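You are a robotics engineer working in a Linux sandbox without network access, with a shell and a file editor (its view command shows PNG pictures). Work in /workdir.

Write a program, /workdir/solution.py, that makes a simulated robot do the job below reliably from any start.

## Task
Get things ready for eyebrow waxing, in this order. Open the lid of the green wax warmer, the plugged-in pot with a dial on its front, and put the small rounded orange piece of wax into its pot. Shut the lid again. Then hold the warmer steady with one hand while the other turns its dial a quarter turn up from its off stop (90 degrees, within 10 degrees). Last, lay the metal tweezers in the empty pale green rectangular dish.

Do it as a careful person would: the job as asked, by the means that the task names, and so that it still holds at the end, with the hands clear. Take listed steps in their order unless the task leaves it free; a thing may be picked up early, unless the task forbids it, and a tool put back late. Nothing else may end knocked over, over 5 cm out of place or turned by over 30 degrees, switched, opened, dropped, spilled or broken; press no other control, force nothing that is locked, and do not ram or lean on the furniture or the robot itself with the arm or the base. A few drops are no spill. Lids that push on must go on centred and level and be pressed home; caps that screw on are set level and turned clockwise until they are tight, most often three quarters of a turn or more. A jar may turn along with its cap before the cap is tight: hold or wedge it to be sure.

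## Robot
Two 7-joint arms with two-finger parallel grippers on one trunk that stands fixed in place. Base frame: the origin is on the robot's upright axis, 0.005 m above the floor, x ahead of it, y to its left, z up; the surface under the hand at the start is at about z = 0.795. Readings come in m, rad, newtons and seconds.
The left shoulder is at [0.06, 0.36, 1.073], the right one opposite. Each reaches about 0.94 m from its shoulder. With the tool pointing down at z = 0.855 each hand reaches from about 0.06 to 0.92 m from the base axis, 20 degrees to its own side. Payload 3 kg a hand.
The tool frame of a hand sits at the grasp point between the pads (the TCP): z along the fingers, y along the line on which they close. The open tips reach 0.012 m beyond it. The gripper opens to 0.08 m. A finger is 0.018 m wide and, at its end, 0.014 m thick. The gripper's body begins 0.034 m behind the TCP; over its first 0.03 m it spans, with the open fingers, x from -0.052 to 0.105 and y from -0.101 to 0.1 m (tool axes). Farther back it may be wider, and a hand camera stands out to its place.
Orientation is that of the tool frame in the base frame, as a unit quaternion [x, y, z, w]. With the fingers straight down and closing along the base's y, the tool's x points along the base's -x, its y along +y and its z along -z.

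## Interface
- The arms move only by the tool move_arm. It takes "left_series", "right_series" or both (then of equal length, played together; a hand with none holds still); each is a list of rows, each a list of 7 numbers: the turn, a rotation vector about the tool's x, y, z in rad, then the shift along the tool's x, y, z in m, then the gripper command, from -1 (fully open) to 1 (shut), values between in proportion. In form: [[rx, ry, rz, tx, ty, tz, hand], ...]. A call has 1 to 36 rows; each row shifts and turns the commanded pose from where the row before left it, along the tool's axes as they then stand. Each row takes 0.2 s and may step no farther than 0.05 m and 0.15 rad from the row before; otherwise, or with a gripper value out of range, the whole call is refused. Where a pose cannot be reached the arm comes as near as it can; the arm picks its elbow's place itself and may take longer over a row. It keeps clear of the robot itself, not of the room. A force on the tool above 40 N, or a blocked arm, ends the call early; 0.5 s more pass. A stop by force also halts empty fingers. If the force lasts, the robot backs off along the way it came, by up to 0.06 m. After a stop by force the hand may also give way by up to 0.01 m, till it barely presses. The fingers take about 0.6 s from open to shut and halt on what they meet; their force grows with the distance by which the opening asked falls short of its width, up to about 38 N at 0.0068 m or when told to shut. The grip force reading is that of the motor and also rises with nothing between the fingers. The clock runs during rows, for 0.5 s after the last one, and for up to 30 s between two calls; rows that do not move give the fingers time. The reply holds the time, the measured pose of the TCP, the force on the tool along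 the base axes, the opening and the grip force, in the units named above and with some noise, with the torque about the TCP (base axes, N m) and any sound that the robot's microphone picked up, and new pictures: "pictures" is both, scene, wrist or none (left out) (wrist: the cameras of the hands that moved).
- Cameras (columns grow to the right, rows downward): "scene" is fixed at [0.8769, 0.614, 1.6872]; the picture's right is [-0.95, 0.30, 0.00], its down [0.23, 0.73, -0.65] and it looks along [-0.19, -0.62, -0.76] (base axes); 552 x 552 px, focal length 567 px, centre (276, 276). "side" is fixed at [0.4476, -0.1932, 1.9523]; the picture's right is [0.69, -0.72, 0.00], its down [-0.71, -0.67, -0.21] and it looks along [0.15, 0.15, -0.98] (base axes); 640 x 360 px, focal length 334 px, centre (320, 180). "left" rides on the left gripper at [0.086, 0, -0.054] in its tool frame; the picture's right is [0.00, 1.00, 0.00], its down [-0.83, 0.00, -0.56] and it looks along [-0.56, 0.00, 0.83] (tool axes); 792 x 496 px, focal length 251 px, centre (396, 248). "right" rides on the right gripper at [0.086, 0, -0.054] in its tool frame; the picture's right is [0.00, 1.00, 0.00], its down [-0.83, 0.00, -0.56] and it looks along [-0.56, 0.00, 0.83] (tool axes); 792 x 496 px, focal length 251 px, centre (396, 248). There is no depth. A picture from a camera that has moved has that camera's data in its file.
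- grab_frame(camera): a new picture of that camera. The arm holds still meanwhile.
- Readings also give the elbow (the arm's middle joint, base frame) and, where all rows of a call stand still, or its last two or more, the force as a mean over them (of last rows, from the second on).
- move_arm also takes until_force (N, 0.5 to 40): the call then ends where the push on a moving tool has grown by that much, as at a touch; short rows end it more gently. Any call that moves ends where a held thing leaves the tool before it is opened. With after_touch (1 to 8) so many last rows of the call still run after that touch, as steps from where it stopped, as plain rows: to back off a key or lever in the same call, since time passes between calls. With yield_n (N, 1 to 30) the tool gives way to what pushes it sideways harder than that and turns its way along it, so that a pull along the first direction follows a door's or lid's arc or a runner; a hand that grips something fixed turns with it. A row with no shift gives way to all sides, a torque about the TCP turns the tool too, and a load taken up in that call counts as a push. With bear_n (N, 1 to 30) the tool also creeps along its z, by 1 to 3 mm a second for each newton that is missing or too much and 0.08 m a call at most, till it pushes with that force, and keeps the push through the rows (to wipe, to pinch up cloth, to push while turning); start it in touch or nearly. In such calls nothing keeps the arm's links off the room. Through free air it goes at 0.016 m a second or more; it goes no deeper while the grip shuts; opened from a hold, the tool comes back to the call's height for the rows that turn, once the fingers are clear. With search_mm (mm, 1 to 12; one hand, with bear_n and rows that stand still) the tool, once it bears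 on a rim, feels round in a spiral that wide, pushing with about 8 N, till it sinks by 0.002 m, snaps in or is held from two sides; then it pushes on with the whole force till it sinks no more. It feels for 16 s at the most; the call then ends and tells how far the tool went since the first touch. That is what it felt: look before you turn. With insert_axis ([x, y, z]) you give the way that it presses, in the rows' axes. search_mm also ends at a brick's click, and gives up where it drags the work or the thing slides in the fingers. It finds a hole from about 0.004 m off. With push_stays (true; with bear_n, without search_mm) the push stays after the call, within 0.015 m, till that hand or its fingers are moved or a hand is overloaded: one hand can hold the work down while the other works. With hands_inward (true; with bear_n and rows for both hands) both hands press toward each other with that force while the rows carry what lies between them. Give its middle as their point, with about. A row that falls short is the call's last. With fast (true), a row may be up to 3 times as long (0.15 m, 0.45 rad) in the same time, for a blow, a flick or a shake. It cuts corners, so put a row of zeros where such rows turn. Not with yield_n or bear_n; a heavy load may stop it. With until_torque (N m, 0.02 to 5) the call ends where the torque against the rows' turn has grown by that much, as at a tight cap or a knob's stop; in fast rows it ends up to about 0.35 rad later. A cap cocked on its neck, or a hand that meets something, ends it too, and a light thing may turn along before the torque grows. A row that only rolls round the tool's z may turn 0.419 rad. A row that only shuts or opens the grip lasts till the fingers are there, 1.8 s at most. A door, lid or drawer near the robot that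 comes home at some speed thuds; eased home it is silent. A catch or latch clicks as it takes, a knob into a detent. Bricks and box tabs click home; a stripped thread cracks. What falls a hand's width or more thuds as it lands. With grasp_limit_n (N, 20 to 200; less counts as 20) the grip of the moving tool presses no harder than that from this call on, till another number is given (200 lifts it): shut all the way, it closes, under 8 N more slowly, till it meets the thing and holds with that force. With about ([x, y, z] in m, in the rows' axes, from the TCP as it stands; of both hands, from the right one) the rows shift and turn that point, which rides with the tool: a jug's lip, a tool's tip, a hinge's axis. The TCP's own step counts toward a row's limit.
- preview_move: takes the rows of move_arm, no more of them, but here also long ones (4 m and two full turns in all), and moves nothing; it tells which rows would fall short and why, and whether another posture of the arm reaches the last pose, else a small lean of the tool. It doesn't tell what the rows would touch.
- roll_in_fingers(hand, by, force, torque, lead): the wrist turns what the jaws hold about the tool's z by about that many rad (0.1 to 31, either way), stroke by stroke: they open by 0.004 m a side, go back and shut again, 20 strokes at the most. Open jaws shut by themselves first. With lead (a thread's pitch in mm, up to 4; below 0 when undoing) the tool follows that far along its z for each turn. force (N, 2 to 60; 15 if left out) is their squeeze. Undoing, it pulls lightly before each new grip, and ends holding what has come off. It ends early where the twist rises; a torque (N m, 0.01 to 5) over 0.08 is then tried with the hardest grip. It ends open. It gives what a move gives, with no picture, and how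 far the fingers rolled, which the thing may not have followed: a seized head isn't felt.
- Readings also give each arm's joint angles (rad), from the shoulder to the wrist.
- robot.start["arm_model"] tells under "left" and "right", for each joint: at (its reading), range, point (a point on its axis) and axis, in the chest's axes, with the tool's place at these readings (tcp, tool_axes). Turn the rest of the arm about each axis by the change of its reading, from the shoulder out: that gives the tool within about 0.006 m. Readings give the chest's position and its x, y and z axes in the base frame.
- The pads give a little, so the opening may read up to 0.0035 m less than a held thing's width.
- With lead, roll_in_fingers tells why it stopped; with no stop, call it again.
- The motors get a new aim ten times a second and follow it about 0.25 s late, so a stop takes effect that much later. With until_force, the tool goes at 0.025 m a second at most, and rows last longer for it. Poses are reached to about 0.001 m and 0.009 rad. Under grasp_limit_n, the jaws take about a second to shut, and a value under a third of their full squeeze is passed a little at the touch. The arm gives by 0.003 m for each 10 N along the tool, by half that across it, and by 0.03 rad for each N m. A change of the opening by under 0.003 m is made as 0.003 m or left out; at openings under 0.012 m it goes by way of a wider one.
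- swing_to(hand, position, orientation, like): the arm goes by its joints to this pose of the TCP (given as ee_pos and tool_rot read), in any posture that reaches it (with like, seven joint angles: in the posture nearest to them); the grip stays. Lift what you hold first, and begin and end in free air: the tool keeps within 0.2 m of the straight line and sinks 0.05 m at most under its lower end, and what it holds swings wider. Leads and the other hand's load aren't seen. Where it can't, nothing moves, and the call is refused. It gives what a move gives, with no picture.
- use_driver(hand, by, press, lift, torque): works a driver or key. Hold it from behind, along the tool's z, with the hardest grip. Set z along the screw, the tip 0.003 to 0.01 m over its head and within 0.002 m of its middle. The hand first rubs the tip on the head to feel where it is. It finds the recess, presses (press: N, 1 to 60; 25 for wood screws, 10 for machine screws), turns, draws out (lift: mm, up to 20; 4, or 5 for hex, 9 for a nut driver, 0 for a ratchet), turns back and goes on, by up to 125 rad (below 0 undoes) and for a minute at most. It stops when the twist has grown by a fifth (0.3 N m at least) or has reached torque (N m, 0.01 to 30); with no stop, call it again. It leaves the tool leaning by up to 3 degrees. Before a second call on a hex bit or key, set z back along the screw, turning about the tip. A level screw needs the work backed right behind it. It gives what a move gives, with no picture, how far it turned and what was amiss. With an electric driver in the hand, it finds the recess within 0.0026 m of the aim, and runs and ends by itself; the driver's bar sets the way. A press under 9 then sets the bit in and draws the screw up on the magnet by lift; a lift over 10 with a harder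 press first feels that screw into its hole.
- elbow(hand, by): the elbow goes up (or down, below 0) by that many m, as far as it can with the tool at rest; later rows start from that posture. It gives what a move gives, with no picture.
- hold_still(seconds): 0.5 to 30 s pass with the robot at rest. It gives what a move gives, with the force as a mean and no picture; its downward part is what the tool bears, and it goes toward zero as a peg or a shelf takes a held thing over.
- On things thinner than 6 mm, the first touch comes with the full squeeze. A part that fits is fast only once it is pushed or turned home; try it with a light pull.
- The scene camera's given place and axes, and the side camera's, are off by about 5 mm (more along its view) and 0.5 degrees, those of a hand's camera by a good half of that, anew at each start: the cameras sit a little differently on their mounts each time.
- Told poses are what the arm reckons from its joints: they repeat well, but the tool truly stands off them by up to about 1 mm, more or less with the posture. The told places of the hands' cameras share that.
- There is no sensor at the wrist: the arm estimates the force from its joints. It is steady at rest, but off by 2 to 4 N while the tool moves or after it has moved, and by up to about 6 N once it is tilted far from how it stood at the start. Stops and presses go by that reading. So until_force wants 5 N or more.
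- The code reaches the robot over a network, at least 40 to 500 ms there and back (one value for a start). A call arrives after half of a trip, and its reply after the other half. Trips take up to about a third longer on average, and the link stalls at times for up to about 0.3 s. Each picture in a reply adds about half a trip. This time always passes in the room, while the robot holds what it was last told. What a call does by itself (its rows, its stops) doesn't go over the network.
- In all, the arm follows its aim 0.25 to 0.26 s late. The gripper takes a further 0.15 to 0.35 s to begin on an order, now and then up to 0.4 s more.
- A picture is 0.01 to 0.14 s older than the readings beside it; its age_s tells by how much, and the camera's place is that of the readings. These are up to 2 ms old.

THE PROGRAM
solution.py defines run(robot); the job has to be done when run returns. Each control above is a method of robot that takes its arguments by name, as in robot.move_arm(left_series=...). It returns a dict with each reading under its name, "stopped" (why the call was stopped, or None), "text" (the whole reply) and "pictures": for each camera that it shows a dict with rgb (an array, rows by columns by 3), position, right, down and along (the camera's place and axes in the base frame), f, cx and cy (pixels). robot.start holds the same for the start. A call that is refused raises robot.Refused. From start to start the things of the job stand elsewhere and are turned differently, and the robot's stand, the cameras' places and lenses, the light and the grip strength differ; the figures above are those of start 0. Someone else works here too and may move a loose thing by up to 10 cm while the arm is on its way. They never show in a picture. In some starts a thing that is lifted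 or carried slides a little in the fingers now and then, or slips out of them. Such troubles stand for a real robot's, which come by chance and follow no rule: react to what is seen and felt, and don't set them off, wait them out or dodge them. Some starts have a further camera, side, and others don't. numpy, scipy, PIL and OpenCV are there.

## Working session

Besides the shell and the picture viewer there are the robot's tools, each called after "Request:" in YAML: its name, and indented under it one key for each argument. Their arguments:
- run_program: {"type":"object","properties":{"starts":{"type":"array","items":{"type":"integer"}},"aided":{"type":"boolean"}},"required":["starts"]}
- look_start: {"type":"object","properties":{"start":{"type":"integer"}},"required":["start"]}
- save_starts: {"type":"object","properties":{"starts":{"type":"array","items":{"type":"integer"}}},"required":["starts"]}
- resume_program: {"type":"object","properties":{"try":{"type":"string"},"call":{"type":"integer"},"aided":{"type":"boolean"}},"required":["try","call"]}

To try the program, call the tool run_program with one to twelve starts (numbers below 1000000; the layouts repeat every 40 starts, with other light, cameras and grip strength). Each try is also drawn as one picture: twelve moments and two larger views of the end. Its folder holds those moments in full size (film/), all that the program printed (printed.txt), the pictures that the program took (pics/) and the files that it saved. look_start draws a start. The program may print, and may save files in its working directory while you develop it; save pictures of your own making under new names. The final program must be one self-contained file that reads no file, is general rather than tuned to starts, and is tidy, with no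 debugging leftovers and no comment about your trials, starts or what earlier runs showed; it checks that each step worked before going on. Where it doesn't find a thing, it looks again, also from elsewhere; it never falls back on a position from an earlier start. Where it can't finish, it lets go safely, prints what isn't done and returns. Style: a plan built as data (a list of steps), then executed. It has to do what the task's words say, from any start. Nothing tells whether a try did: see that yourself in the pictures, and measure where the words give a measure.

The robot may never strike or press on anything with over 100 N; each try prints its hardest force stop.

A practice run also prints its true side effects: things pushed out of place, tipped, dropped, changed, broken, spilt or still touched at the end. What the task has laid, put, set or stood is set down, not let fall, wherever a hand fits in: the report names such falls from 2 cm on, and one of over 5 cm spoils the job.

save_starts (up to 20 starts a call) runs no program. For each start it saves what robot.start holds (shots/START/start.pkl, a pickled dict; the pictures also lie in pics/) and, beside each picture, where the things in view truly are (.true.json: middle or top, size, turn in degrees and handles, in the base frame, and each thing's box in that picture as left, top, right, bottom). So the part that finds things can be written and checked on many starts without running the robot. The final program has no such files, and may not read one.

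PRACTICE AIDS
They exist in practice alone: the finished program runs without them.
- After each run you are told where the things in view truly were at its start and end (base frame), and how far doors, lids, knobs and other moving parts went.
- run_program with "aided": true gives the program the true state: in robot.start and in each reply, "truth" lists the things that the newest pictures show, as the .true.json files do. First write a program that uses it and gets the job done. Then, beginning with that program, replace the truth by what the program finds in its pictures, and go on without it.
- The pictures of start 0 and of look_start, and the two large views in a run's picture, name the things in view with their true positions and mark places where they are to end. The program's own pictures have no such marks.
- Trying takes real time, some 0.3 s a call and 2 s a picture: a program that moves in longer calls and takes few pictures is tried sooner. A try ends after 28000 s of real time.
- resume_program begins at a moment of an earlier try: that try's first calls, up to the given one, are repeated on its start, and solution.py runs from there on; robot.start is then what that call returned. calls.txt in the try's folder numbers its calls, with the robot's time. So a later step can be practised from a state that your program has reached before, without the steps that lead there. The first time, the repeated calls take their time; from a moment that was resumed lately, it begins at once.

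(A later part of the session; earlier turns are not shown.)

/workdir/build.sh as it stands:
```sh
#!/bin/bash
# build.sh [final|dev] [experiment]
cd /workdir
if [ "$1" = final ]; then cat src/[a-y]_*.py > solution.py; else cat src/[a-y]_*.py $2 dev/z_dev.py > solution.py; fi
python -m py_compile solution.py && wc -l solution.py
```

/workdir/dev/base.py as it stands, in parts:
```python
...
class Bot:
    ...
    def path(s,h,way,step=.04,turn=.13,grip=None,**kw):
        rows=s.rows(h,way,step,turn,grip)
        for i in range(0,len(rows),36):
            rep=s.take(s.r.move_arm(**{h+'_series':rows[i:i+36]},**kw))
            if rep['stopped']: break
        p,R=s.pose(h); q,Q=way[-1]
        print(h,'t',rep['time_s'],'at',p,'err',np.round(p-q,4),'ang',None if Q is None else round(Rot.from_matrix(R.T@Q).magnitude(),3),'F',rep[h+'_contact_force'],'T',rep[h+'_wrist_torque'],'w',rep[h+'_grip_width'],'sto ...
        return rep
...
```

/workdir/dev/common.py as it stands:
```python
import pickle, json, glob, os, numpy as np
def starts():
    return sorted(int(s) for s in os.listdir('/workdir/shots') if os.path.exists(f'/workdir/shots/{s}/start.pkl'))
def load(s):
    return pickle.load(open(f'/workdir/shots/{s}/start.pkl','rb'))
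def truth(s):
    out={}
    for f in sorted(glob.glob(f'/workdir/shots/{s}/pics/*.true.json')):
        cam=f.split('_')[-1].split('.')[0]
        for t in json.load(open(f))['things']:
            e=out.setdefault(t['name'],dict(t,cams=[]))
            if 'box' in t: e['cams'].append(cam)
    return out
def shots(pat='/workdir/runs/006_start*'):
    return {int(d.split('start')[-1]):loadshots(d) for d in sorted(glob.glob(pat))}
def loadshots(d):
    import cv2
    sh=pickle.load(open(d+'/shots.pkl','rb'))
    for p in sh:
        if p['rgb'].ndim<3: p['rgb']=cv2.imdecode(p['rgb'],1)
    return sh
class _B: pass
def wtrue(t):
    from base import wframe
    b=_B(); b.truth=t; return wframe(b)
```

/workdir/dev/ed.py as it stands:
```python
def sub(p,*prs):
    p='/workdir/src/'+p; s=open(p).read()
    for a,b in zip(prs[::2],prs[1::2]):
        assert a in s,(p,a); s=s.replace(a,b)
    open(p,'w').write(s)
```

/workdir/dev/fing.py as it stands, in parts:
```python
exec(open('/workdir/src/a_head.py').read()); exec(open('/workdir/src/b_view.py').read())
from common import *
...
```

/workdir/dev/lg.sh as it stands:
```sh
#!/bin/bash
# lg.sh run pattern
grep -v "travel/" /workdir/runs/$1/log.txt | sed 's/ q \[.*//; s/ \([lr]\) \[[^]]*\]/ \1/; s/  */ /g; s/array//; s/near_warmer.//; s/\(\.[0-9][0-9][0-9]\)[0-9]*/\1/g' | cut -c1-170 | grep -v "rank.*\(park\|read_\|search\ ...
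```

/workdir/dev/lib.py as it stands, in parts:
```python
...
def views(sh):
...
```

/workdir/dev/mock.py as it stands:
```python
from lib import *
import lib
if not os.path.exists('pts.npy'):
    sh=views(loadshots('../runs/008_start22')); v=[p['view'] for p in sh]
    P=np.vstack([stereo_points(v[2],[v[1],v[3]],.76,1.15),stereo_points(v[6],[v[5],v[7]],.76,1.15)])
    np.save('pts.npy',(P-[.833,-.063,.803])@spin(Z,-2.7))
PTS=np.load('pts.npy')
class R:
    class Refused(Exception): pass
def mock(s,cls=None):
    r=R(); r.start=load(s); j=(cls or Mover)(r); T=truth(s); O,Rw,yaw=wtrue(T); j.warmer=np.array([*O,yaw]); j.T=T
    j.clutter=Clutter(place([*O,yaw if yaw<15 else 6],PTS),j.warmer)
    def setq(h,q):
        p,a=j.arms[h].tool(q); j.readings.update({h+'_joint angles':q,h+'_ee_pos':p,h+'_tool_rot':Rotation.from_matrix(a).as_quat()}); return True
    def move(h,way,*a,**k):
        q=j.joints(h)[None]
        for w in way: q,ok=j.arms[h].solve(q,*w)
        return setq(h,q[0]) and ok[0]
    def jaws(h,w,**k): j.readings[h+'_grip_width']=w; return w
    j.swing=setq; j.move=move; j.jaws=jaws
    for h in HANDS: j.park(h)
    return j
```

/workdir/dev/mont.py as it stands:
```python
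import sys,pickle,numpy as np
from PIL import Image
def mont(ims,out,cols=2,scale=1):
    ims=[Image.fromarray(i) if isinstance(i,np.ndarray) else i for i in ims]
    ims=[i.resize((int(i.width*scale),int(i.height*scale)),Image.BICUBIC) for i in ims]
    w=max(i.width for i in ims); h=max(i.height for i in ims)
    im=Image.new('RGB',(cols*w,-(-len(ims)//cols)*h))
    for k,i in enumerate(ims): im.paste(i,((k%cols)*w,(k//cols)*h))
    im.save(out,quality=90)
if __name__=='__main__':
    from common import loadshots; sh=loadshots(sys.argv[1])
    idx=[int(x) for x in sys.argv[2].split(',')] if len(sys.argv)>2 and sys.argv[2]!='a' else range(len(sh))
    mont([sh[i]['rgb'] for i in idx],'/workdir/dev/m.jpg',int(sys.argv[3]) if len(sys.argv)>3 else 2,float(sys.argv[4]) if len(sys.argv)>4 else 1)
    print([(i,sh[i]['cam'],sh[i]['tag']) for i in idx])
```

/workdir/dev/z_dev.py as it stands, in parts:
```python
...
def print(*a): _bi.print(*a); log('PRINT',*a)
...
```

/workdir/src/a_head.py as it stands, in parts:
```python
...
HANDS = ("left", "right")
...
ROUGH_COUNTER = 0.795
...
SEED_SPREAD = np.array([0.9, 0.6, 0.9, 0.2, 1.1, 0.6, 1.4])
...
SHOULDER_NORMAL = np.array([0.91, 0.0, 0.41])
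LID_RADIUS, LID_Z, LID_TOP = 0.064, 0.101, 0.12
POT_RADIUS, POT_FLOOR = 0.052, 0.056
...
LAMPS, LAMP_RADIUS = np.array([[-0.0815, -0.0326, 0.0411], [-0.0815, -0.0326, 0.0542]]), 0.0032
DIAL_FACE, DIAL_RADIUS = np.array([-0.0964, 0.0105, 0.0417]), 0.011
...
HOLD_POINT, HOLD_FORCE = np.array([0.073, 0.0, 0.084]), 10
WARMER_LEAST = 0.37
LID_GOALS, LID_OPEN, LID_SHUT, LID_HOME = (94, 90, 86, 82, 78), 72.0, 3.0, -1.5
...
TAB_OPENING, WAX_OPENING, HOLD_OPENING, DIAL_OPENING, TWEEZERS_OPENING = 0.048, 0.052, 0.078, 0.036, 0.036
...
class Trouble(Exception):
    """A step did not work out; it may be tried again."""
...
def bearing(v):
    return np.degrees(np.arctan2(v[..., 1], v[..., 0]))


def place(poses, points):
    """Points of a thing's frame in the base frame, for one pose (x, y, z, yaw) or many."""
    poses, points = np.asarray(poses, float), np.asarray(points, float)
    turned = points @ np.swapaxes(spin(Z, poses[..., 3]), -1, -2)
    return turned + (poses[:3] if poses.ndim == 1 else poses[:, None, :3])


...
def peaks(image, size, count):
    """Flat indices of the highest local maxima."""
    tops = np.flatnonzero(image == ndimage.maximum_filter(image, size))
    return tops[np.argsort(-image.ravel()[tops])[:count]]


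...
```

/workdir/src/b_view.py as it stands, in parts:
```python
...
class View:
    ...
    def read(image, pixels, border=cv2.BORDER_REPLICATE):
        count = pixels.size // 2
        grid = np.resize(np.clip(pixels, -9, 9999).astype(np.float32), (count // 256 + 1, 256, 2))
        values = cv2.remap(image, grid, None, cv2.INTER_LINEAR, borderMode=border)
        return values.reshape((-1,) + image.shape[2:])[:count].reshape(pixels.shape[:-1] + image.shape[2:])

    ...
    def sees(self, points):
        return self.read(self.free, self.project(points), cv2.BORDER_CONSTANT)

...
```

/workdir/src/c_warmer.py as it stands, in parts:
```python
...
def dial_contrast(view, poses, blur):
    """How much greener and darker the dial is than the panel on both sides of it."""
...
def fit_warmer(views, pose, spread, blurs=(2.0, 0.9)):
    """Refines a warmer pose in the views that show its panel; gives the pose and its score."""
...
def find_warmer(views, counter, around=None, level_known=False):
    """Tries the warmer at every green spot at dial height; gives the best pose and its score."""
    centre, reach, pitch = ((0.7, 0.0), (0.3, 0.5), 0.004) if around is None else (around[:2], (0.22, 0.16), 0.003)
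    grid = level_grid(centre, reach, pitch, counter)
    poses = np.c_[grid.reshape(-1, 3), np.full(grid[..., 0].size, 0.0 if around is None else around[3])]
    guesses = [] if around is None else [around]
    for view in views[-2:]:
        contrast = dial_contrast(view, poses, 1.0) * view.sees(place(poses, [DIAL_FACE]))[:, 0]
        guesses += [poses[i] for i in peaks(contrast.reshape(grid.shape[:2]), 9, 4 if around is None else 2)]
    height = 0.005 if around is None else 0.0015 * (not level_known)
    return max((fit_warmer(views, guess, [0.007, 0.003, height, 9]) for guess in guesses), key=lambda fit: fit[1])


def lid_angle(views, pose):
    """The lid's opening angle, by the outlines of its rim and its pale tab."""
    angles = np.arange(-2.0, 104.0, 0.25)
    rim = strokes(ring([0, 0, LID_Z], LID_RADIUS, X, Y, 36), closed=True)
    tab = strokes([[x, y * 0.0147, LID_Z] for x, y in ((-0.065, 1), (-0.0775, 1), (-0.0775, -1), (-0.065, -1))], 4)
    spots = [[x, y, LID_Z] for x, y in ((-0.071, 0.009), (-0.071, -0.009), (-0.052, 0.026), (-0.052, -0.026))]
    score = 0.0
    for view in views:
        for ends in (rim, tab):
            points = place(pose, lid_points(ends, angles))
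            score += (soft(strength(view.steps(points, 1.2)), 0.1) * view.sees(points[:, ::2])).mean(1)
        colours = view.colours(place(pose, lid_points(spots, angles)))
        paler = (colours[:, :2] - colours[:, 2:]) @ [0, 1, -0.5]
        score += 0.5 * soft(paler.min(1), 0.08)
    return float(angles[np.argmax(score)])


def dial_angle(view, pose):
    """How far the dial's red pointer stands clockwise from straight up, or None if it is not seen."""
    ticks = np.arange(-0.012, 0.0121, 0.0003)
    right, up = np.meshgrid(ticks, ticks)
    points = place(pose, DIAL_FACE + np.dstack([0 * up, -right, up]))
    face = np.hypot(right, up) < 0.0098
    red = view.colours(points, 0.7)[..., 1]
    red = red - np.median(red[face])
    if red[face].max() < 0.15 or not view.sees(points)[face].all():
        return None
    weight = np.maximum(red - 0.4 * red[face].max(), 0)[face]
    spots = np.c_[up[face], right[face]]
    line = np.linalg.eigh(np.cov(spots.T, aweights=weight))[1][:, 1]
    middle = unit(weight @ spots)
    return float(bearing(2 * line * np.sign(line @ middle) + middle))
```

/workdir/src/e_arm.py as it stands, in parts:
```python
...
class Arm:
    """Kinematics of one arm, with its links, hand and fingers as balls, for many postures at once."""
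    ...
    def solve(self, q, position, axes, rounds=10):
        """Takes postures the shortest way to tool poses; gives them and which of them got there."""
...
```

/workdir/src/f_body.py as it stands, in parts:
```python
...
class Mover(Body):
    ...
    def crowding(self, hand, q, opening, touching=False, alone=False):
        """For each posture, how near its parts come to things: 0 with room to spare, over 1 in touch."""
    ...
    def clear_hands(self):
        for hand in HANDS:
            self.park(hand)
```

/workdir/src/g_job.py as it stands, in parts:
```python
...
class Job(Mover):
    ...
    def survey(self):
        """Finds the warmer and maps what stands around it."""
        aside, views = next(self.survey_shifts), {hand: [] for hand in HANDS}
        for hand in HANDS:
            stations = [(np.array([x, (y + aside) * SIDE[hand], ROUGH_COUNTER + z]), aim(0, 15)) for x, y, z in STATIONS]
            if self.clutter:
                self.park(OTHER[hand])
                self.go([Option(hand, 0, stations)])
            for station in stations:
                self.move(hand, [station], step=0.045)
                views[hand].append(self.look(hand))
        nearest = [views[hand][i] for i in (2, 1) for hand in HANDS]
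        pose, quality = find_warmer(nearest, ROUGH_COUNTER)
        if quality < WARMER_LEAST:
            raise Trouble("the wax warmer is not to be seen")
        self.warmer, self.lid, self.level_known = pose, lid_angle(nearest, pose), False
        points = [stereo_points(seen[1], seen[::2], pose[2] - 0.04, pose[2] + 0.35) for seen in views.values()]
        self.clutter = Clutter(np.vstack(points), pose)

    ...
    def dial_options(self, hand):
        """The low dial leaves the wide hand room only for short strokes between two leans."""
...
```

```bash
cd /workdir; ls runs/009*; grep STOP runs/009*/log.txt | sed 's/ F .*//; s/  */ /g' | cut -c1-120 | head -20; ls runs/003*; cd dev; python - <<'E'
from lib import *
sh=loadshots('../runs/011_start11'); 
mont([sh[i]['rgb'][60:400,200:600] for i in (7,15,16,17)],'m.jpg',2,1.3)
E
```

```text
calls.txt
film
film.png
height.npy
log.txt
pics
printed.txt
shots.pkl
solution.py
start.pkl
21 30.8 move l [0.803 0.064 0.928] [ 0.1 44.7 134.1]
25 36.9 move l [0.802 0.08 0.924] [ 0.1 59.8 130.4]
29 43.9 move l [0.801 0.09 0.915] [ 0.3 70.2 121. ]
33 51.0 move l [0.801 0.095 0.912] [ -0.1 74.9 117.7]
37 58.7 move l [0.801 0.098 0.905] [ 0.3 78.6 110.7]
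41 67.4 move l [0.8 0.102 0.896] [ 0.4 82.4 101.9]
45 77.0 move l [0.8 0.105 0.888] [ 0.5 85.7 94.3]
49 87.0 move l [0.8 0.107 0.885] [ 0.2 87.9 90.9]
calls.txt
film
film.png
pics
printed.txt
shots.pkl
solution.py
```

View /workdir/dev/m.jpg

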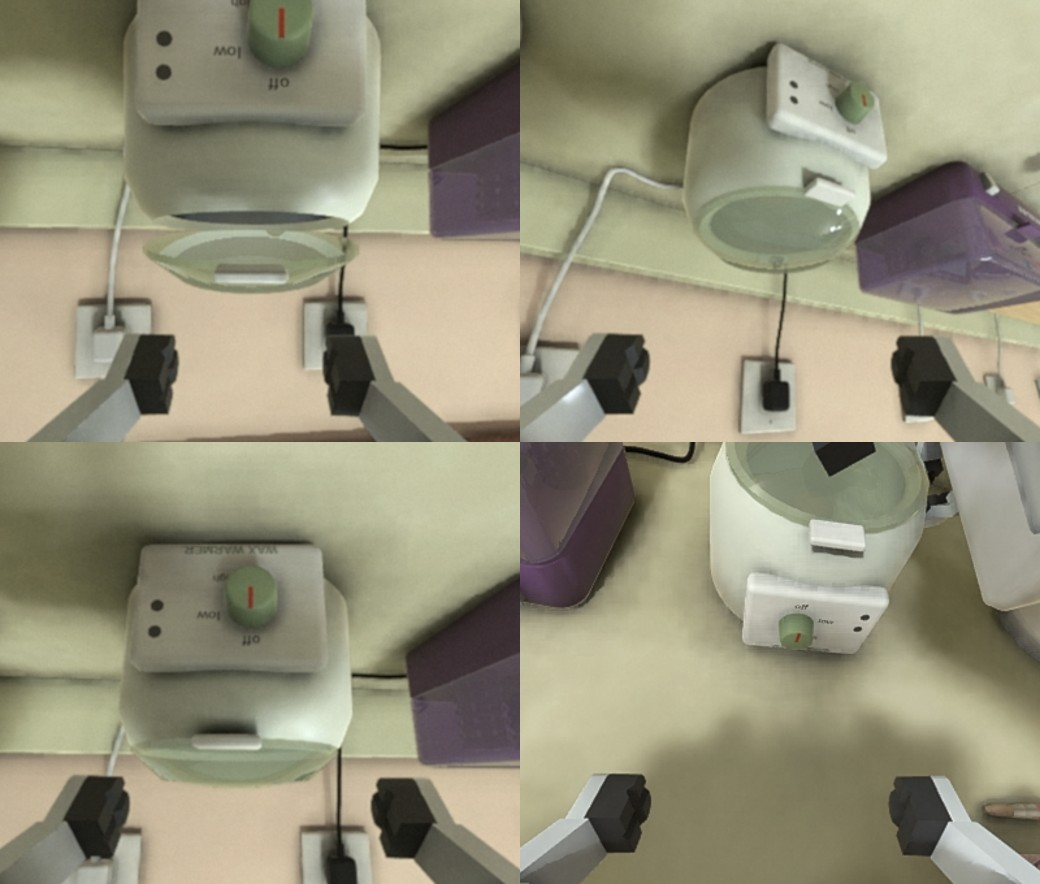

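```bash
cd /workdir/dev; python - <<'E'
from lib import *
sh=views(loadshots('../runs/011_start0')); 
O,R,y=wtrue(sh[5]['truth']); W=np.array([*O,y])
for i in range(6): print(i,sh[i]['view'].sees(place(W,np.vstack([LAMPS,DIAL_FACE]))),fit_warmer([sh[i]['view']],W,[.002,.002,.002,2]), dial_contrast(sh[i]['view'],W[None],1.0))
mont([sh[i]['rgb'] for i in (1,3)],'m.jpg',1,1)
E
```

```text
0 [1. 1. 1.] (array([ 0.88,  0.02,  0.8 , -0.89]), 0.6174668073654175) [0.5]
1 [1. 1. 1.] (array([ 0.88,  0.02,  0.8 , -0.25]), 0.6074479222297668) [0.5]
2 [1. 1. 1.] (array([ 0.88,  0.02,  0.8 , -0.71]), 0.5913863778114319) [0.49]
3 [1. 1. 1.] (array([0.88, 0.03, 0.79, 1.31]), 0.4892995357513428) [0.25]
4 [1. 1. 1.] (array([0.88, 0.02, 0.79, 0.04]), 0.5030508637428284) [0.19]
5 [1. 1. 1.] (array([ 0.88,  0.02,  0.79, -0.06]), 0.5198990702629089) [0.26]
```

View /workdir/dev/m.jpg

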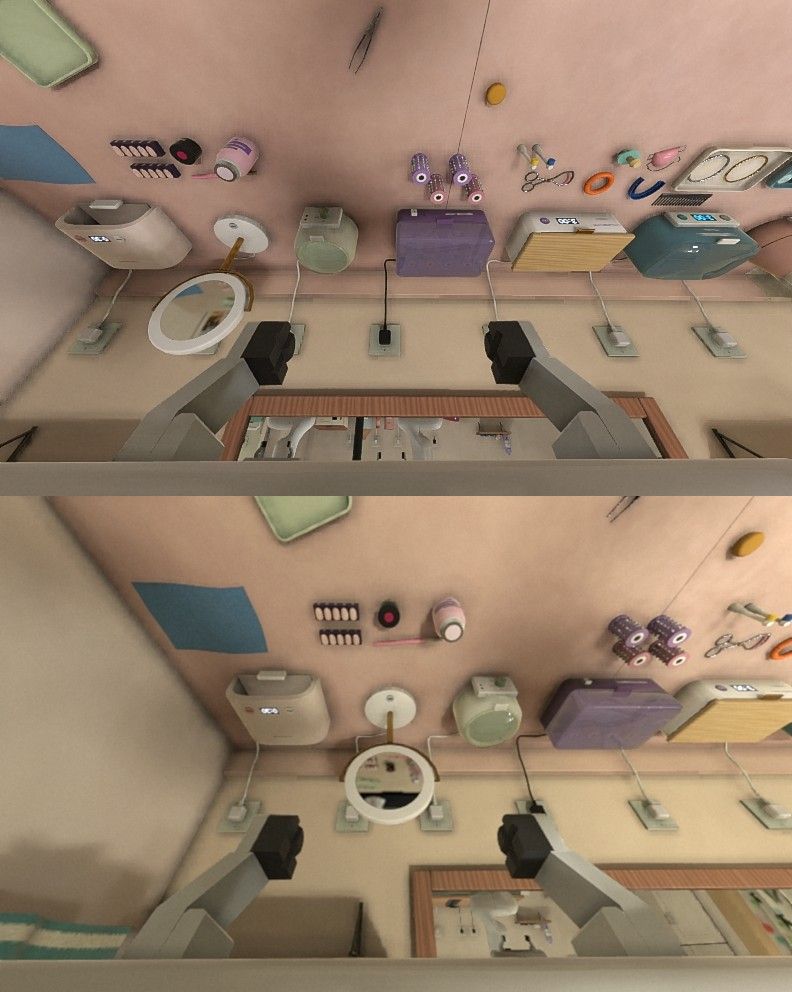

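```bash
cd /workdir/dev; cat > /tmp/p.py <<'E'
from ed import sub
s=open('/workdir/src/c_warmer.py').read()
a=s.index('    guesses = [] if around'); b=s.index('def lid_angle')
s=s[:a]+'''    height, count = (0.005, 30) if around is None else (0.0015 * (not level_known), 6)
    guesses = []
    for view in views[-2:]:
        contrast = dial_contrast(view, poses, 1.0) * view.sees(place(poses, [DIAL_FACE]))[:, 0]
        guesses += [fit_warmer([view], poses[i], [0.005, 0.003, 0, 11], [1.5]) for i in peaks(contrast.reshape(grid.shape[:2]), 9, count)]
    starts = [pose for pose, _ in sorted(guesses, key=lambda fit: fit[1])[-3:]] + [around] * (around is not None)
    return max((fit_warmer(views, start, [0.003 + height, 0.003, height, 4]) for start in starts), key=lambda fit: fit[1])


'''+s[b:]
open('/workdir/src/c_warmer.py','w').write(s)
E
PYTHONPATH=. python /tmp/p.py
cat > tw2.py <<'E'
from lib import *
for d in sorted(glob.glob('../runs/'+sys.argv[1])):
    if not os.path.exists(d+'/shots.pkl'): continue
    sh=views(loadshots(d)); sv=[p for p in sh if p['cam'] in HANDS and (p['tag'] in('s0','s1','s2') or 'survey' in p['tag'])][:6]
    if len(sv)<6 or 'wax warmer dial' not in sv[-1]['truth']: continue
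    O,R,y=wtrue(sv[-1]['truth']); W=np.array([*O,y]); V={h:[p['view'] for p in sv if p['cam']==h] for h in HANDS}
    t=time.time(); p,q=find_warmer([V[h][i] for i in (2,1) for h in HANDS],ROUGH_COUNTER); print(d[8:],((p-W)*[1000,1000,1000,1]).round(1),round(q,2),round(time.time()-t,1))
E
python tw2.py '0[01][016-9]*'
```

```text
006_start16 [-1.7  1.  -0.5 -0.1] 0.47 1.8
006_start18 [ 1.2 -0.3  1.1  0. ] 0.53 1.7
006_start22 [-2.7 -2.1  1.5  0.1] 0.55 1.7
006_start3 [-3.7 -0.6  4.6  0.1] 0.53 1.7
006_start32 [-0.7  2.5  0.5  0.4] 0.52 1.7
006_start33 [ 0.8  3.3 -2.3  0.4] 0.55 1.6
006_start5 [-0.6  3.9 -0.7  0.8] 0.5 1.6
006_start6 [-0.2  0.   2.7  0.2] 0.47 1.6
010_start11 [ 8.6 -0.3 -2.4 -1. ] 0.4 1.6
010_start12 [ 2.  -2.1 -0.9  0.5] 0.53 1.5
011_start0 [-1.1 -3.   1.2  0.6] 0.52 1.6
011_start11 [ 8.9 -0.8 -2.  -1.3] 0.4 1.6
011_start12 [ 1.5 -1.9 -0.8  0.5] 0.54 1.5
```

```bash
cd /workdir/dev; python - <<'E'
from ed import sub
sub('a_head.py','WARMER_LEAST = 0.37','WARMER_FAR_LEAST, WARMER_LEAST = 0.32, 0.37','LID_TOP = 0.064, 0.101, 0.12','LID_TOP = 0.064, 0.101, 0.121')
sub('g_job.py','''        if quality < WARMER_LEAST:
            raise Trouble("the wax warmer is not''','''        if quality < WARMER_FAR_LEAST:
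            raise Trouble("the wax warmer is not''')
E
cd ..; ./build.sh dev
```

```text
1251 solution.py
```

Request:
run_program:
  starts: [12,0,33]
  aided: true

```text
start 12: the program ran to its end; ended at 272 s after 134 calls; force stops 0; side effects: none; picture: runs/013_start12/film.png
truly, at the start (base frame, m): wax warmer lid middle [0.806, 0.02, 0.902], turned to -0.0 degrees (shut 0.0, open 100.0); wax block middle [0.403, 0.177, 0.802], turned 119.0 degrees; wax warmer middle [0.803, 0.019, 0.842], turned -86.0 degrees; wax warmer dial middle [0.716, 0.023, 0.834], turned to 0.0 degrees (shut 0.0, open 140.0); tweezers middle [0.489, 0.092, 0.796], turned 42.0 degrees; wax dish middle [0.452, -0.049, 0.802], turned 163.0 degrees; makeup mirror head middle [0.843, -0.218, 1.025], turned to 0.0 degrees (shut 0.0, open 40.0); dabber dish middle [0.591, -0.125, 0.883], slid to -0.0 (shut 0.0, open 0.004); polish remover dabber middle [0.591, -0.125, 0.835], turned -86.0 degrees; gel pot lid middle [0.598, -0.235, 0.82], turned -86.0 degrees; gel polish pot middle [0.598, -0.235, 0.804], turned -86.0 degrees; nail gel brush middle [0.655, -0.191, 0.798], turned 9.0 degrees; first false fingernail middle [0.603, -0.303, 0.813], turned -86.0 degrees; first false fingernail middle [0.653, -0.3, 0.813], turned -86.0 degrees; second false fingernail middle [0.604, -0.319, 0.813], turned -86.0 degrees; second false fingernail middle [0.654, -0.316, 0.813], turned -86.0 degrees
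truly, at the end (base frame, m): wax warmer lid middle [0.81, 0.019, 0.902], turned to -0.0 degrees (shut 0.0, open 100.0); wax block middle [40.732, 20.341, -99.998], turned 106.0 degrees; wax warmer middle [0.808, 0.019, 0.842], turned -86.0 degrees; wax warmer dial middle [0.721, 0.023, 0.834], turned to 83.7 degrees (shut 0.0, open 140.0); tweezers middle [0.453, -0.048, 0.8], turned 75.0 degrees; wax dish middle [0.452, -0.049, 0.802], turned 163.0 degrees; spare toothbrush head middle [0.541, 0.458, 0.831], turned -86.0 degrees; hot roller middle [0.584, 0.309, 0.824], turned -86.0 degrees; fifth false fingernail middle [0.607, -0.367, 0.813], turned -86.0 degrees; fourth false fingernail middle [0.606, -0.351, 0.813], turned -86.0 degrees; hot roller middle [0.628, 0.352, 0.824], turned -86.0 degrees; pacifier middle [0.538, 0.643, 0.816], turned -86.0 degrees; third false fingernail middle [0.605, -0.335, 0.813], turned -86.0 degrees; second false fingernail middle [0.604, -0.319, 0.813], turned -86.0 degrees; first false fingernail middle [0.603, -0.303, 0.813], turned -86.0 degrees
truly, parts that move: wax warmer lid turns from 0 (shut) to 100 (open) degrees: -0 at the start, -0 to 93.4 on the way, -0 at the end; wax warmer dial turns from 0 (shut) to 140 (open) degrees: 0 at the start, 0 to 83.7 on the way, 83.7 at the end; makeup mirror head turns from 0 (shut) to 40 (open) degrees: 0 at the start, 0 to 0 on the way, 0 at the end; dabber dish slides from 0 (shut) to 4 (open) mm: -0 at the start, -0 to -0 on the way, -0 at the end; mirror light button slides from 0 (shut) to 2 (open) mm: -0 at the start, -0 to -0 on the way, -0 at the end; roller set switch turns from -11 (shut) to 11 (open) degrees: -11 at the start, -11 to -11 on the way, -11 at the end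; roller set lid turns from 0 (shut) to 92 (open) degrees: -0 at the start, -0 to -0 on the way, -0 at the end; nail care drawer slides from 0 (shut) to 425 (open) mm: 0 at the start, 0 to 0 on the way, 0 at the end
Done.

start 0: the program ran to its end; ended at 261 s after 139 calls; force stops 0; side effects: none; picture: runs/013_start0/film.png
truly, at the start (base frame, m): wax warmer lid middle [0.88, 0.028, 0.903], turned to -0.0 degrees (shut 0.0, open 100.0); wax block middle [0.551, 0.372, 0.804], turned -79.0 degrees; wax warmer middle [0.877, 0.028, 0.844], turned -90.0 degrees; wax warmer dial middle [0.792, 0.038, 0.836], turned to 0.0 degrees (shut 0.0, open 140.0); tweezers middle [0.484, 0.157, 0.798], turned -124.0 degrees; wax dish middle [0.484, -0.334, 0.804], turned 109.0 degrees; makeup mirror head middle [0.9, -0.212, 1.027], turned to 0.0 degrees (shut 0.0, open 40.0); dabber dish middle [0.655, -0.101, 0.885], slid to -0.0 (shut 0.0, open 0.004); gel pot lid middle [0.655, -0.211, 0.822], turned -90.0 degrees; nail polish bottle middle [0.994, -0.244, 1.362], turned -86.0 degrees; polish remover dabber middle [0.655, -0.101, 0.836], turned -90.0 degrees; first false fingernail middle [0.654, -0.279, 0.815], turned -90.0 degrees; hot roller middle [0.68, 0.253, 0.826], turned -90.0 degrees; second false fingernail middle [0.654, -0.295, 0.815], turned -90.0 degrees; nail polish bottle middle [1.0, -0.293, 1.362], turned -94.0 degrees; gel polish pot middle [0.655, -0.211, 0.806], turned -90.0 degrees
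truly, at the end (base frame, m): wax warmer lid middle [0.883, 0.027, 0.903], turned to -0.0 degrees (shut 0.0, open 100.0); wax block middle [42.201, 17.34, -99.996], turned -108.0 degrees; wax warmer middle [0.88, 0.027, 0.844], turned -91.0 degrees; wax warmer dial middle [0.795, 0.039, 0.836], turned to 88.3 degrees (shut 0.0, open 140.0); tweezers middle [0.484, -0.337, 0.802], turned -162.0 degrees; wax dish middle [0.484, -0.334, 0.804], turned 109.0 degrees; spare toothbrush head middle [0.649, 0.454, 0.833], turned -90.0 degrees; spare toothbrush head middle [0.649, 0.484, 0.833], turned -90.0 degrees
truly, parts that move: wax warmer lid turns from 0 (shut) to 100 (open) degrees: -0 at the start, -0 to 84.9 on the way, -0 at the end; wax warmer dial turns from 0 (shut) to 140 (open) degrees: 0 at the start, 0 to 88.3 on the way, 88.3 at the end; makeup mirror head turns from 0 (shut) to 40 (open) degrees: 0 at the start, 0 to 0 on the way, 0 at the end; dabber dish slides from 0 (shut) to 4 (open) mm: -0 at the start, -0 to -0 on the way, -0 at the end; roller set switch turns from -11 (shut) to 11 (open) degrees: -11 at the start, -11 to -11 on the way, -11 at the end; roller set lid turns from 0 (shut) to 92 (open) degrees: -0 at the start, -0 to -0 on the way, -0 at the end; mirror light button slides from 0 (shut) to 2 (open) mm: -0 at the start, -0 to -0 on the way, -0 at the end; sanitizer start button slides from 0 (shut) to 2 (open) mm: -0 at the start, -0 to -0 on the way, -0 at the end
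Done.

start 33: the program ran to its end; ended at 168 s after 85 calls; force stops 0; side effects: none; picture: runs/013_start33/film.png
truly, at the start (base frame, m): wax warmer lid middle [0.852, 0.139, 0.905], turned to -0.0 degrees (shut 0.0, open 100.0); wax block middle [0.576, 0.227, 0.806], turned -85.0 degrees; wax warmer middle [0.849, 0.138, 0.846], turned -65.0 degrees; wax warmer dial middle [0.767, 0.11, 0.838], turned to 0.0 degrees (shut 0.0, open 140.0); tweezers middle [0.533, 0.133, 0.8], turned 142.0 degrees; wax dish middle [0.445, -0.256, 0.806], turned 14.0 degrees; dabber dish middle [0.617, -0.013, 0.887], slid to -0.0 (shut 0.0, open 0.004); gel pot lid middle [0.621, -0.123, 0.823], turned -88.0 degrees; polish remover dabber middle [0.617, -0.013, 0.838], turned -88.0 degrees; makeup mirror head middle [0.866, -0.113, 1.029], turned to 0.0 degrees (shut 0.0, open 40.0); first false fingernail middle [0.624, -0.191, 0.816], turned -88.0 degrees; second false fingernail middle [0.625, -0.207, 0.816], turned -88.0 degrees; gel polish pot middle [0.621, -0.123, 0.808], turned -88.0 degrees; third false fingernail middle [0.625, -0.223, 0.816], turned -88.0 degrees; fourth false fingernail middle [0.626, -0.239, 0.816], turned -88.0 degrees; fifth false fingernail middle [0.627, -0.255, 0.816], turned -88.0 degrees
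truly, at the end (base frame, m): wax warmer lid middle [0.853, 0.141, 0.905], turned to -0.0 degrees (shut 0.0, open 100.0); wax block middle [0.859, 0.143, 0.856], turned -144.0 degrees; wax warmer middle [0.85, 0.14, 0.846], turned -64.0 degrees; wax warmer dial middle [0.769, 0.111, 0.838], turned to 0.0 degrees (shut 0.0, open 140.0); tweezers middle [0.533, 0.133, 0.8], turned 142.0 degrees; wax dish middle [0.445, -0.256, 0.806], turned 14.0 degrees; hot roller middle [0.621, 0.422, 0.828], turned -88.0 degrees; hot roller middle [0.625, 0.342, 0.828], turned -88.0 degrees
truly, parts that move: wax warmer lid turns from 0 (shut) to 100 (open) degrees: -0 at the start, -0 to 93.2 on the way, -0 at the end; wax warmer dial turns from 0 (shut) to 140 (open) degrees: 0 at the start, 0 to 0 on the way, 0 at the end; dabber dish slides from 0 (shut) to 4 (open) mm: -0 at the start, -0 to -0 on the way, -0 at the end; makeup mirror head turns from 0 (shut) to 40 (open) degrees: 0 at the start, 0 to 0 on the way, 0 at the end; roller set switch turns from -11 (shut) to 11 (open) degrees: -11 at the start, -11 to -11 on the way, -11 at the end; roller set lid turns from 0 (shut) to 92 (open) degrees: -0 at the start, -0 to -0 on the way, -0 at the end; mirror light button slides from 0 (shut) to 2 (open) mm: -0 at the start, -0 to -0 on the way, -0 at the end; nail care drawer slides from 0 (shut) to 425 (open) mm: 0 at the start, 0 to 0 on the way, 0 at the end
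hold the warmer and turn its dial a quarter turn: there is no room for both hands at the warmer
hold the warmer and turn its dial a quarter turn: there is no room for both hands at the warmer
hold the warmer and turn its dial a quarter turn: there is no room for both hands at the warmer
hold the warmer and turn its dial a quarter turn: there is no room for both hands at the warmer
Not done: hold the warmer and turn its dial a quarter turn; lay the tweezers in the dish; take the hands away
```

```bash
cd /workdir; dev/lg.sh 013_start12 "turn_dial|dial_angle" | grep -v share_out | sed 's/turn_dial.//;s/twist_dial.//'; dev/lg.sh 013_start0 "steady|dial_angle|pic.*dial" | tail -8; dev/lg.sh 013_start33 share_out | head -4
```

```text
71 pic 16 left read_dial/see_warmer TRUE W [0.811 0.018 0.793 3.789] lid -0.0 dial 0.0
 dial_angle 0.137 0.0s
76 154.1 jaws/jaws l [-397.9 462.9 379.6] F [ 0. -0.3 1.8] w 0.079
79 164.2 steady/move l [ 44.5 16.9 117.3] F [ 2.1 1.1 -0.2] w 0.079 STOP row 19 (left hand): the force on the tool changed by as much as 
80 165.7 steady/jaws/jaws l [ 44.3 16.3 119.7] F [ 0.1 -0.5 4. ] w 0.069
81 168.2 steady l [ 44.2 17. 119.1] F [-0.7 -0.6 10.2] w 0.070
 rank go/best 20 50 right cost 1.00 (52, -20, 4) crowd [0.23 0.1 0. 0.34]
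82 pic 17 right see_warmer TRUE W [0.811 0.018 0.793 3.789] lid -0.0 dial 0.0
83 171.9 jaws/jaws r [-209.2 -16.2 112.3] F [ 0. 0.2 -0.6] oF [-0.1 -1. 10.2] 119.0 w 0.036
 rank go/best 20 49 right cost 0.99 (52, -20, 4) crowd [0.2 0.07 0. 0.36]
84 174.4 move r [-119.3 16.1 56.8] F [-1. -0.1 -0.1] oF [ 0.1 -1.1 10. ] 119.0 w 0.036
85 176.6 move r [-99.4 11.1 43.3] F [-0.3 1.8 0.6] oF [-0.2 -0.8 10.1] 119.0 w 0.036
86 178.1 jaws/jaws r [-99. 10.3 42.5] F [-0.3 0.2 0.2] oF [-0.3 -0.7 10.2] 119.0 w 0.022
87 180.6 move r [-99.5 10.5 43.5] F [ 2.4 -2. 0. ] oF [-1.9 0.7 10.8] 119.0 w 0.022
88 182.0 jaws/jaws r [-99.7 11.4 43.7] F [-0.6 -0.6 -0.4] oF [-1.3 -0.1 10.5] 119.0 w 0.035
89 183.7 move r [-99.9 10.2 42.2] F [-0.1 -0.2 0.3] oF [-1. -0.5 10.4] 119.0 w 0.035
90 185.2 jaws/jaws r [-100.4 10.5 42.2] F [-0.7 0.3 0.5] oF [-0.8 -0.1 10.4] 119.0 w 0.022
91 187.7 move r [-100.1 11.1 42.7] F [-5. -1.2 -0.6] oF [ 0.2 0.3 10. ] 118.9 w 0.022
92 189.2 jaws/jaws r [-98.2 11. 43. ] F [0.5 0.1 0.1] oF [-0.6 0.5 10.4] 118.9 w 0.035
93 190.9 move r [-100.4 10.8 42.1] F [ 0.5 0. -0.7] oF [0.3 0.3 9.2] 118.9 w 0.035
94 192.4 jaws/jaws r [-100.6 11. 42.5] F [ 0.1 1.1 -0.7] oF [-0.5 1.1 10. ] 118.9 w 0.022
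95 194.9 move r [-100.4 10.7 42.6] F [-4.7 -0.5 -0.8] oF [-0.1 0.4 10. ] 118.9 w 0.022
96 196.4 jaws/jaws r [-98.7 10.5 42.7] F [ 0.2 0. -1.1] oF [-0.4 0.9 10.1] 118.9 w 0.036
97 198.2 move r [-99.9 10.9 42.5] F [ 1.4 0.1 -0.2] oF [ 0. 0.5 10. ] 118.9 w 0.036
98 199.9 jaws/jaws r [-99.3 11. 42.7] F [ 0.8 0.1 -0.5] oF [-0.3 0.7 10.1] 118.9 w 0.022
99 202.4 move r [-99.8 10.3 42.9] F [ 1.1 -0.7 3.1] oF [-0.6 1.3 10.1] 118.9 w 0.022 heard: click
100 203.8 jaws/jaws r [-99.7 10.5 41.7] F [ 0.7 -1.2 0.7] oF [-0.5 0.7 10.1] 118.9 w 0.036
101 206.6 move r [-209.9 -14. 112.6] F [ 1.5 0.3 -0.8] oF [-0.4 1. 10.2] 118.9 w 0.036
102 208.1 move l [ 43.9 15.2 152.7] F [ 1. 0.3 -0.6] w 0.068
105 216.4 read_dial/jaws/jaws r [-209.3 -14.6 112.2] F [-0.9 -0.1 -1.2] w 0.079
108 pic 18 right read_dial/see_warmer TRUE W [0.811 0.019 0.793 3.789] lid -0.0 dial 83.7
 dial_angle 86.613 0.0s
82 pic 17 left turn_dial/twist_dial/see_warmer TRUE W [ 0.882 0.027 0.795 -0.755] lid -0.0 dial 0.0
113 pic 18 left turn_dial/read_dial/see_warmer TRUE W [ 0.883 0.027 0.795 -1.132] lid -0.0 dial 88.3
 dial_angle 90.327 0.0s
116 pic 19 left lay_tweezers/search TRUE W [ 0.883 0.027 0.795 -1.132] lid -0.0 dial 88.3
119 pic 20 right lay_tweezers/search TRUE W [ 0.883 0.027 0.795 -1.132] lid -0.0 dial 88.3
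122 pic 21 right lay_tweezers/near_thing TRUE W [ 0.883 0.027 0.795 -1.132] lid -0.0 dial 88.3
130 pic 22 right lay_tweezers/near_thing TRUE W [ 0.883 0.027 0.795 -1.132] lid -0.0 dial 88.3
138 pic 23 right lay_tweezers TRUE W [ 0.883 0.027 0.795 -1.132] lid -0.0 dial 88.3
 rank turn_dial/share_out 990 1023 left cost 0.48 (120, 0, 0, 180) crowd [0. 0. 0. 0.]
 rank turn_dial/share_out NONE
 rank turn_dial/share_out 990 101 right cost 0.67 (150, 0, -20, 0) crowd [0. 0. 0. 0.]
 rank turn_dial/share_out 20 82 left cost 1.32 (45, -20, 4) crowd [0.4 0. 0.12 0. ]
```

```bash
cd /workdir/dev; cat >> mock.py <<'E'
def replay(d,k=-1):
    """a job with the clutter of a recorded run, and the warmer as believed at picture k"""
    sh=views(loadshots('../runs/'+d)); r=R(); r.start=pickle.load(open(f'../runs/{d}/start.pkl','rb'))
    j=mock(12,Job); j.arms={h:Arm(r.start,h) for h in HANDS}; j.readings.update(r.start); it=iter(sh); j.look=lambda h:next(it)['view']; j.clutter=None; j.survey()
    j.warmer=sh[k]['warmer']; j.lid=sh[k]['lid']; j.sh=sh; j.clear_hands(); return j
def hmap(j,balls=()):
    H=j.clutter.height; im=cv2.applyColorMap(np.uint8(np.clip(H/.25,0,1)*255),cv2.COLORMAP_JET)[...,::-1]; im=cv2.resize(im,None,fx=6,fy=6,interpolation=0)
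    f=lambda p:tuple(np.int32(((p[:2]-j.clutter.origin[:2])/j.clutter.PITCH+.5)*6)[::-1])
    cv2.circle(im,f(j.warmer),int(.075/.008*6),(0,255,0)); cv2.circle(im,f(place(j.warmer,DIAL_FACE)),6,(0,255,0))
    for p,r in balls: cv2.circle(im,f(p),int(r/.008*6),(255,255,255))
    return im[::-1,::-1][:560,200:1000].copy()
E
python - <<'E'
from mock import *
j=replay('013_start33'); print(j.warmer)
h='right'; arm=j.arms[h]
for o in j.dial_options(h):
    q=np.clip(arm.at+np.random.default_rng(1).normal(size=(40,7))*SEED_SPREAD,arm.low,arm.high); ok=True; W=[]
    for p in o.way:
        q,r=arm.solve(q,*p,25); ok=ok&r; W.append(np.c_[j.crowding(h,q,DIAL_OPENING,True),1.15-np.minimum(q-arm.low,arm.high-q).min(1)/.25])
    W=np.array(W); m=np.where(ok,W.max((0,2)),9); i=m.argmin(); print(o.detail,ok.sum(),W[0,i],W[1:,i].max(0))
mont([hmap(j)],'m.jpg',1)
for d,i in(('013_start12',18),('013_start0',18),('011_start11',18),('013_start12',16),('013_start0',16),('013_start33',16)):
    sh=views(loadshots('../runs/'+d)); p=sh[i]; w=sh[i+1]['warmer']
    import lib,inspect
    src=open('../src/c_warmer.py').read(); src=src[src.index('def dial_angle'):].replace("return float(bearing(2 * line * np.sign(line @ middle) + middle))","return bearing(line*np.sign(line@middle)),bearing(middle)"); exec(src)
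    print(d,p['truth']['wax warmer dial']['now'],np.array(dial_angle(p['view'],w)))
E
```

```text
[ 0.85  0.14  0.8  27.17]
(38, -16, 16) 16 [ 0.    0.39  0.    0.   -1.19] [ 1.36  0.    0.68  0.   -1.25]
(38, -20, 4) 16 [ 0.    0.38  0.    0.   -1.32] [ 1.17  0.    0.94  0.   -1.5 ]
(38, -4, 20) 13 [ 0.    0.41  0.    0.   -0.13] [1.34 0.   0.97 0.   0.16]
(38, -24, -5) 16 [ 0.    0.36  0.    0.   -1.75] [ 1.08  0.    1.15  0.   -1.49]
(38, 5, 24) 12 [0.   0.44 0.   0.   1.09] [1.14 0.   1.32 0.   0.9 ]
(45, -16, 16) 13 [ 0.    0.64  0.    0.   -0.96] [ 1.9   0.    0.27  0.   -1.11]
(45, -20, 4) 14 [ 0.    0.62  0.    0.   -0.34] [ 1.78  0.    0.12  0.   -0.94]
(45, -4, 20) 12 [0.   0.66 0.   0.   0.1 ] [ 1.94  0.    0.53  0.   -0.86]
(45, -24, -5) 16 [ 0.    0.62  0.    0.   -0.47] [ 1.5   0.    0.14  0.   -1.12]
(45, 5, 24) 11 [ 0.    0.68  0.    0.   -0.03] [ 1.96  0.    0.79  0.   -0.73]
(52, -16, 16) 13 [ 0.    0.89  0.    0.   -0.91] [ 1.74  0.    0.    0.   -0.39]
(52, -20, 4) 14 [ 0.    0.88  0.    0.   -1.59] [ 1.72  0.    0.    0.   -1.15]
(52, -4, 20) 9 [ 0.    0.9   0.    0.   -0.74] [ 1.72  0.    0.    0.   -0.54]
(52, -24, -5) 17 [ 0.    0.88  0.    0.   -1.84] [ 1.72  0.    0.    0.   -1.29]
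(52, 5, 24) 14 [ 0.    0.91  0.    0.   -0.47] [1.1  0.03 0.   0.   0.99]
(60, -16, 16) 18 [0.09 1.16 0.   0.   1.15] [1.53 0.24 0.   0.   1.15]
(60, -20, 4) 14 [0.05 1.17 0.   0.   0.42] [ 1.36  0.07  0.    0.   -0.05]
(60, -4, 20) 15 [0.13 1.16 0.   0.   1.12] [1.59 0.38 0.   0.   1.15]
(60, -24, -5) 15 [ 0.03  1.17  0.    0.   -0.05] [ 1.23  0.03  0.35  0.   -1.  ]
(60, 5, 24) 10 [0.17 1.15 0.   0.   0.92] [1.64 0.41 0.35 0.   0.63]
013_start12 83.7 [83.84 92.16]
013_start0 88.3 [88.51 93.97]
011_start11 89.7 [89.46 93.65]
013_start12 0.0 [-0.13  0.67]
013_start0 0.0 [-0.19  0.97]
013_start33 0.0 [0.8  0.94]
```

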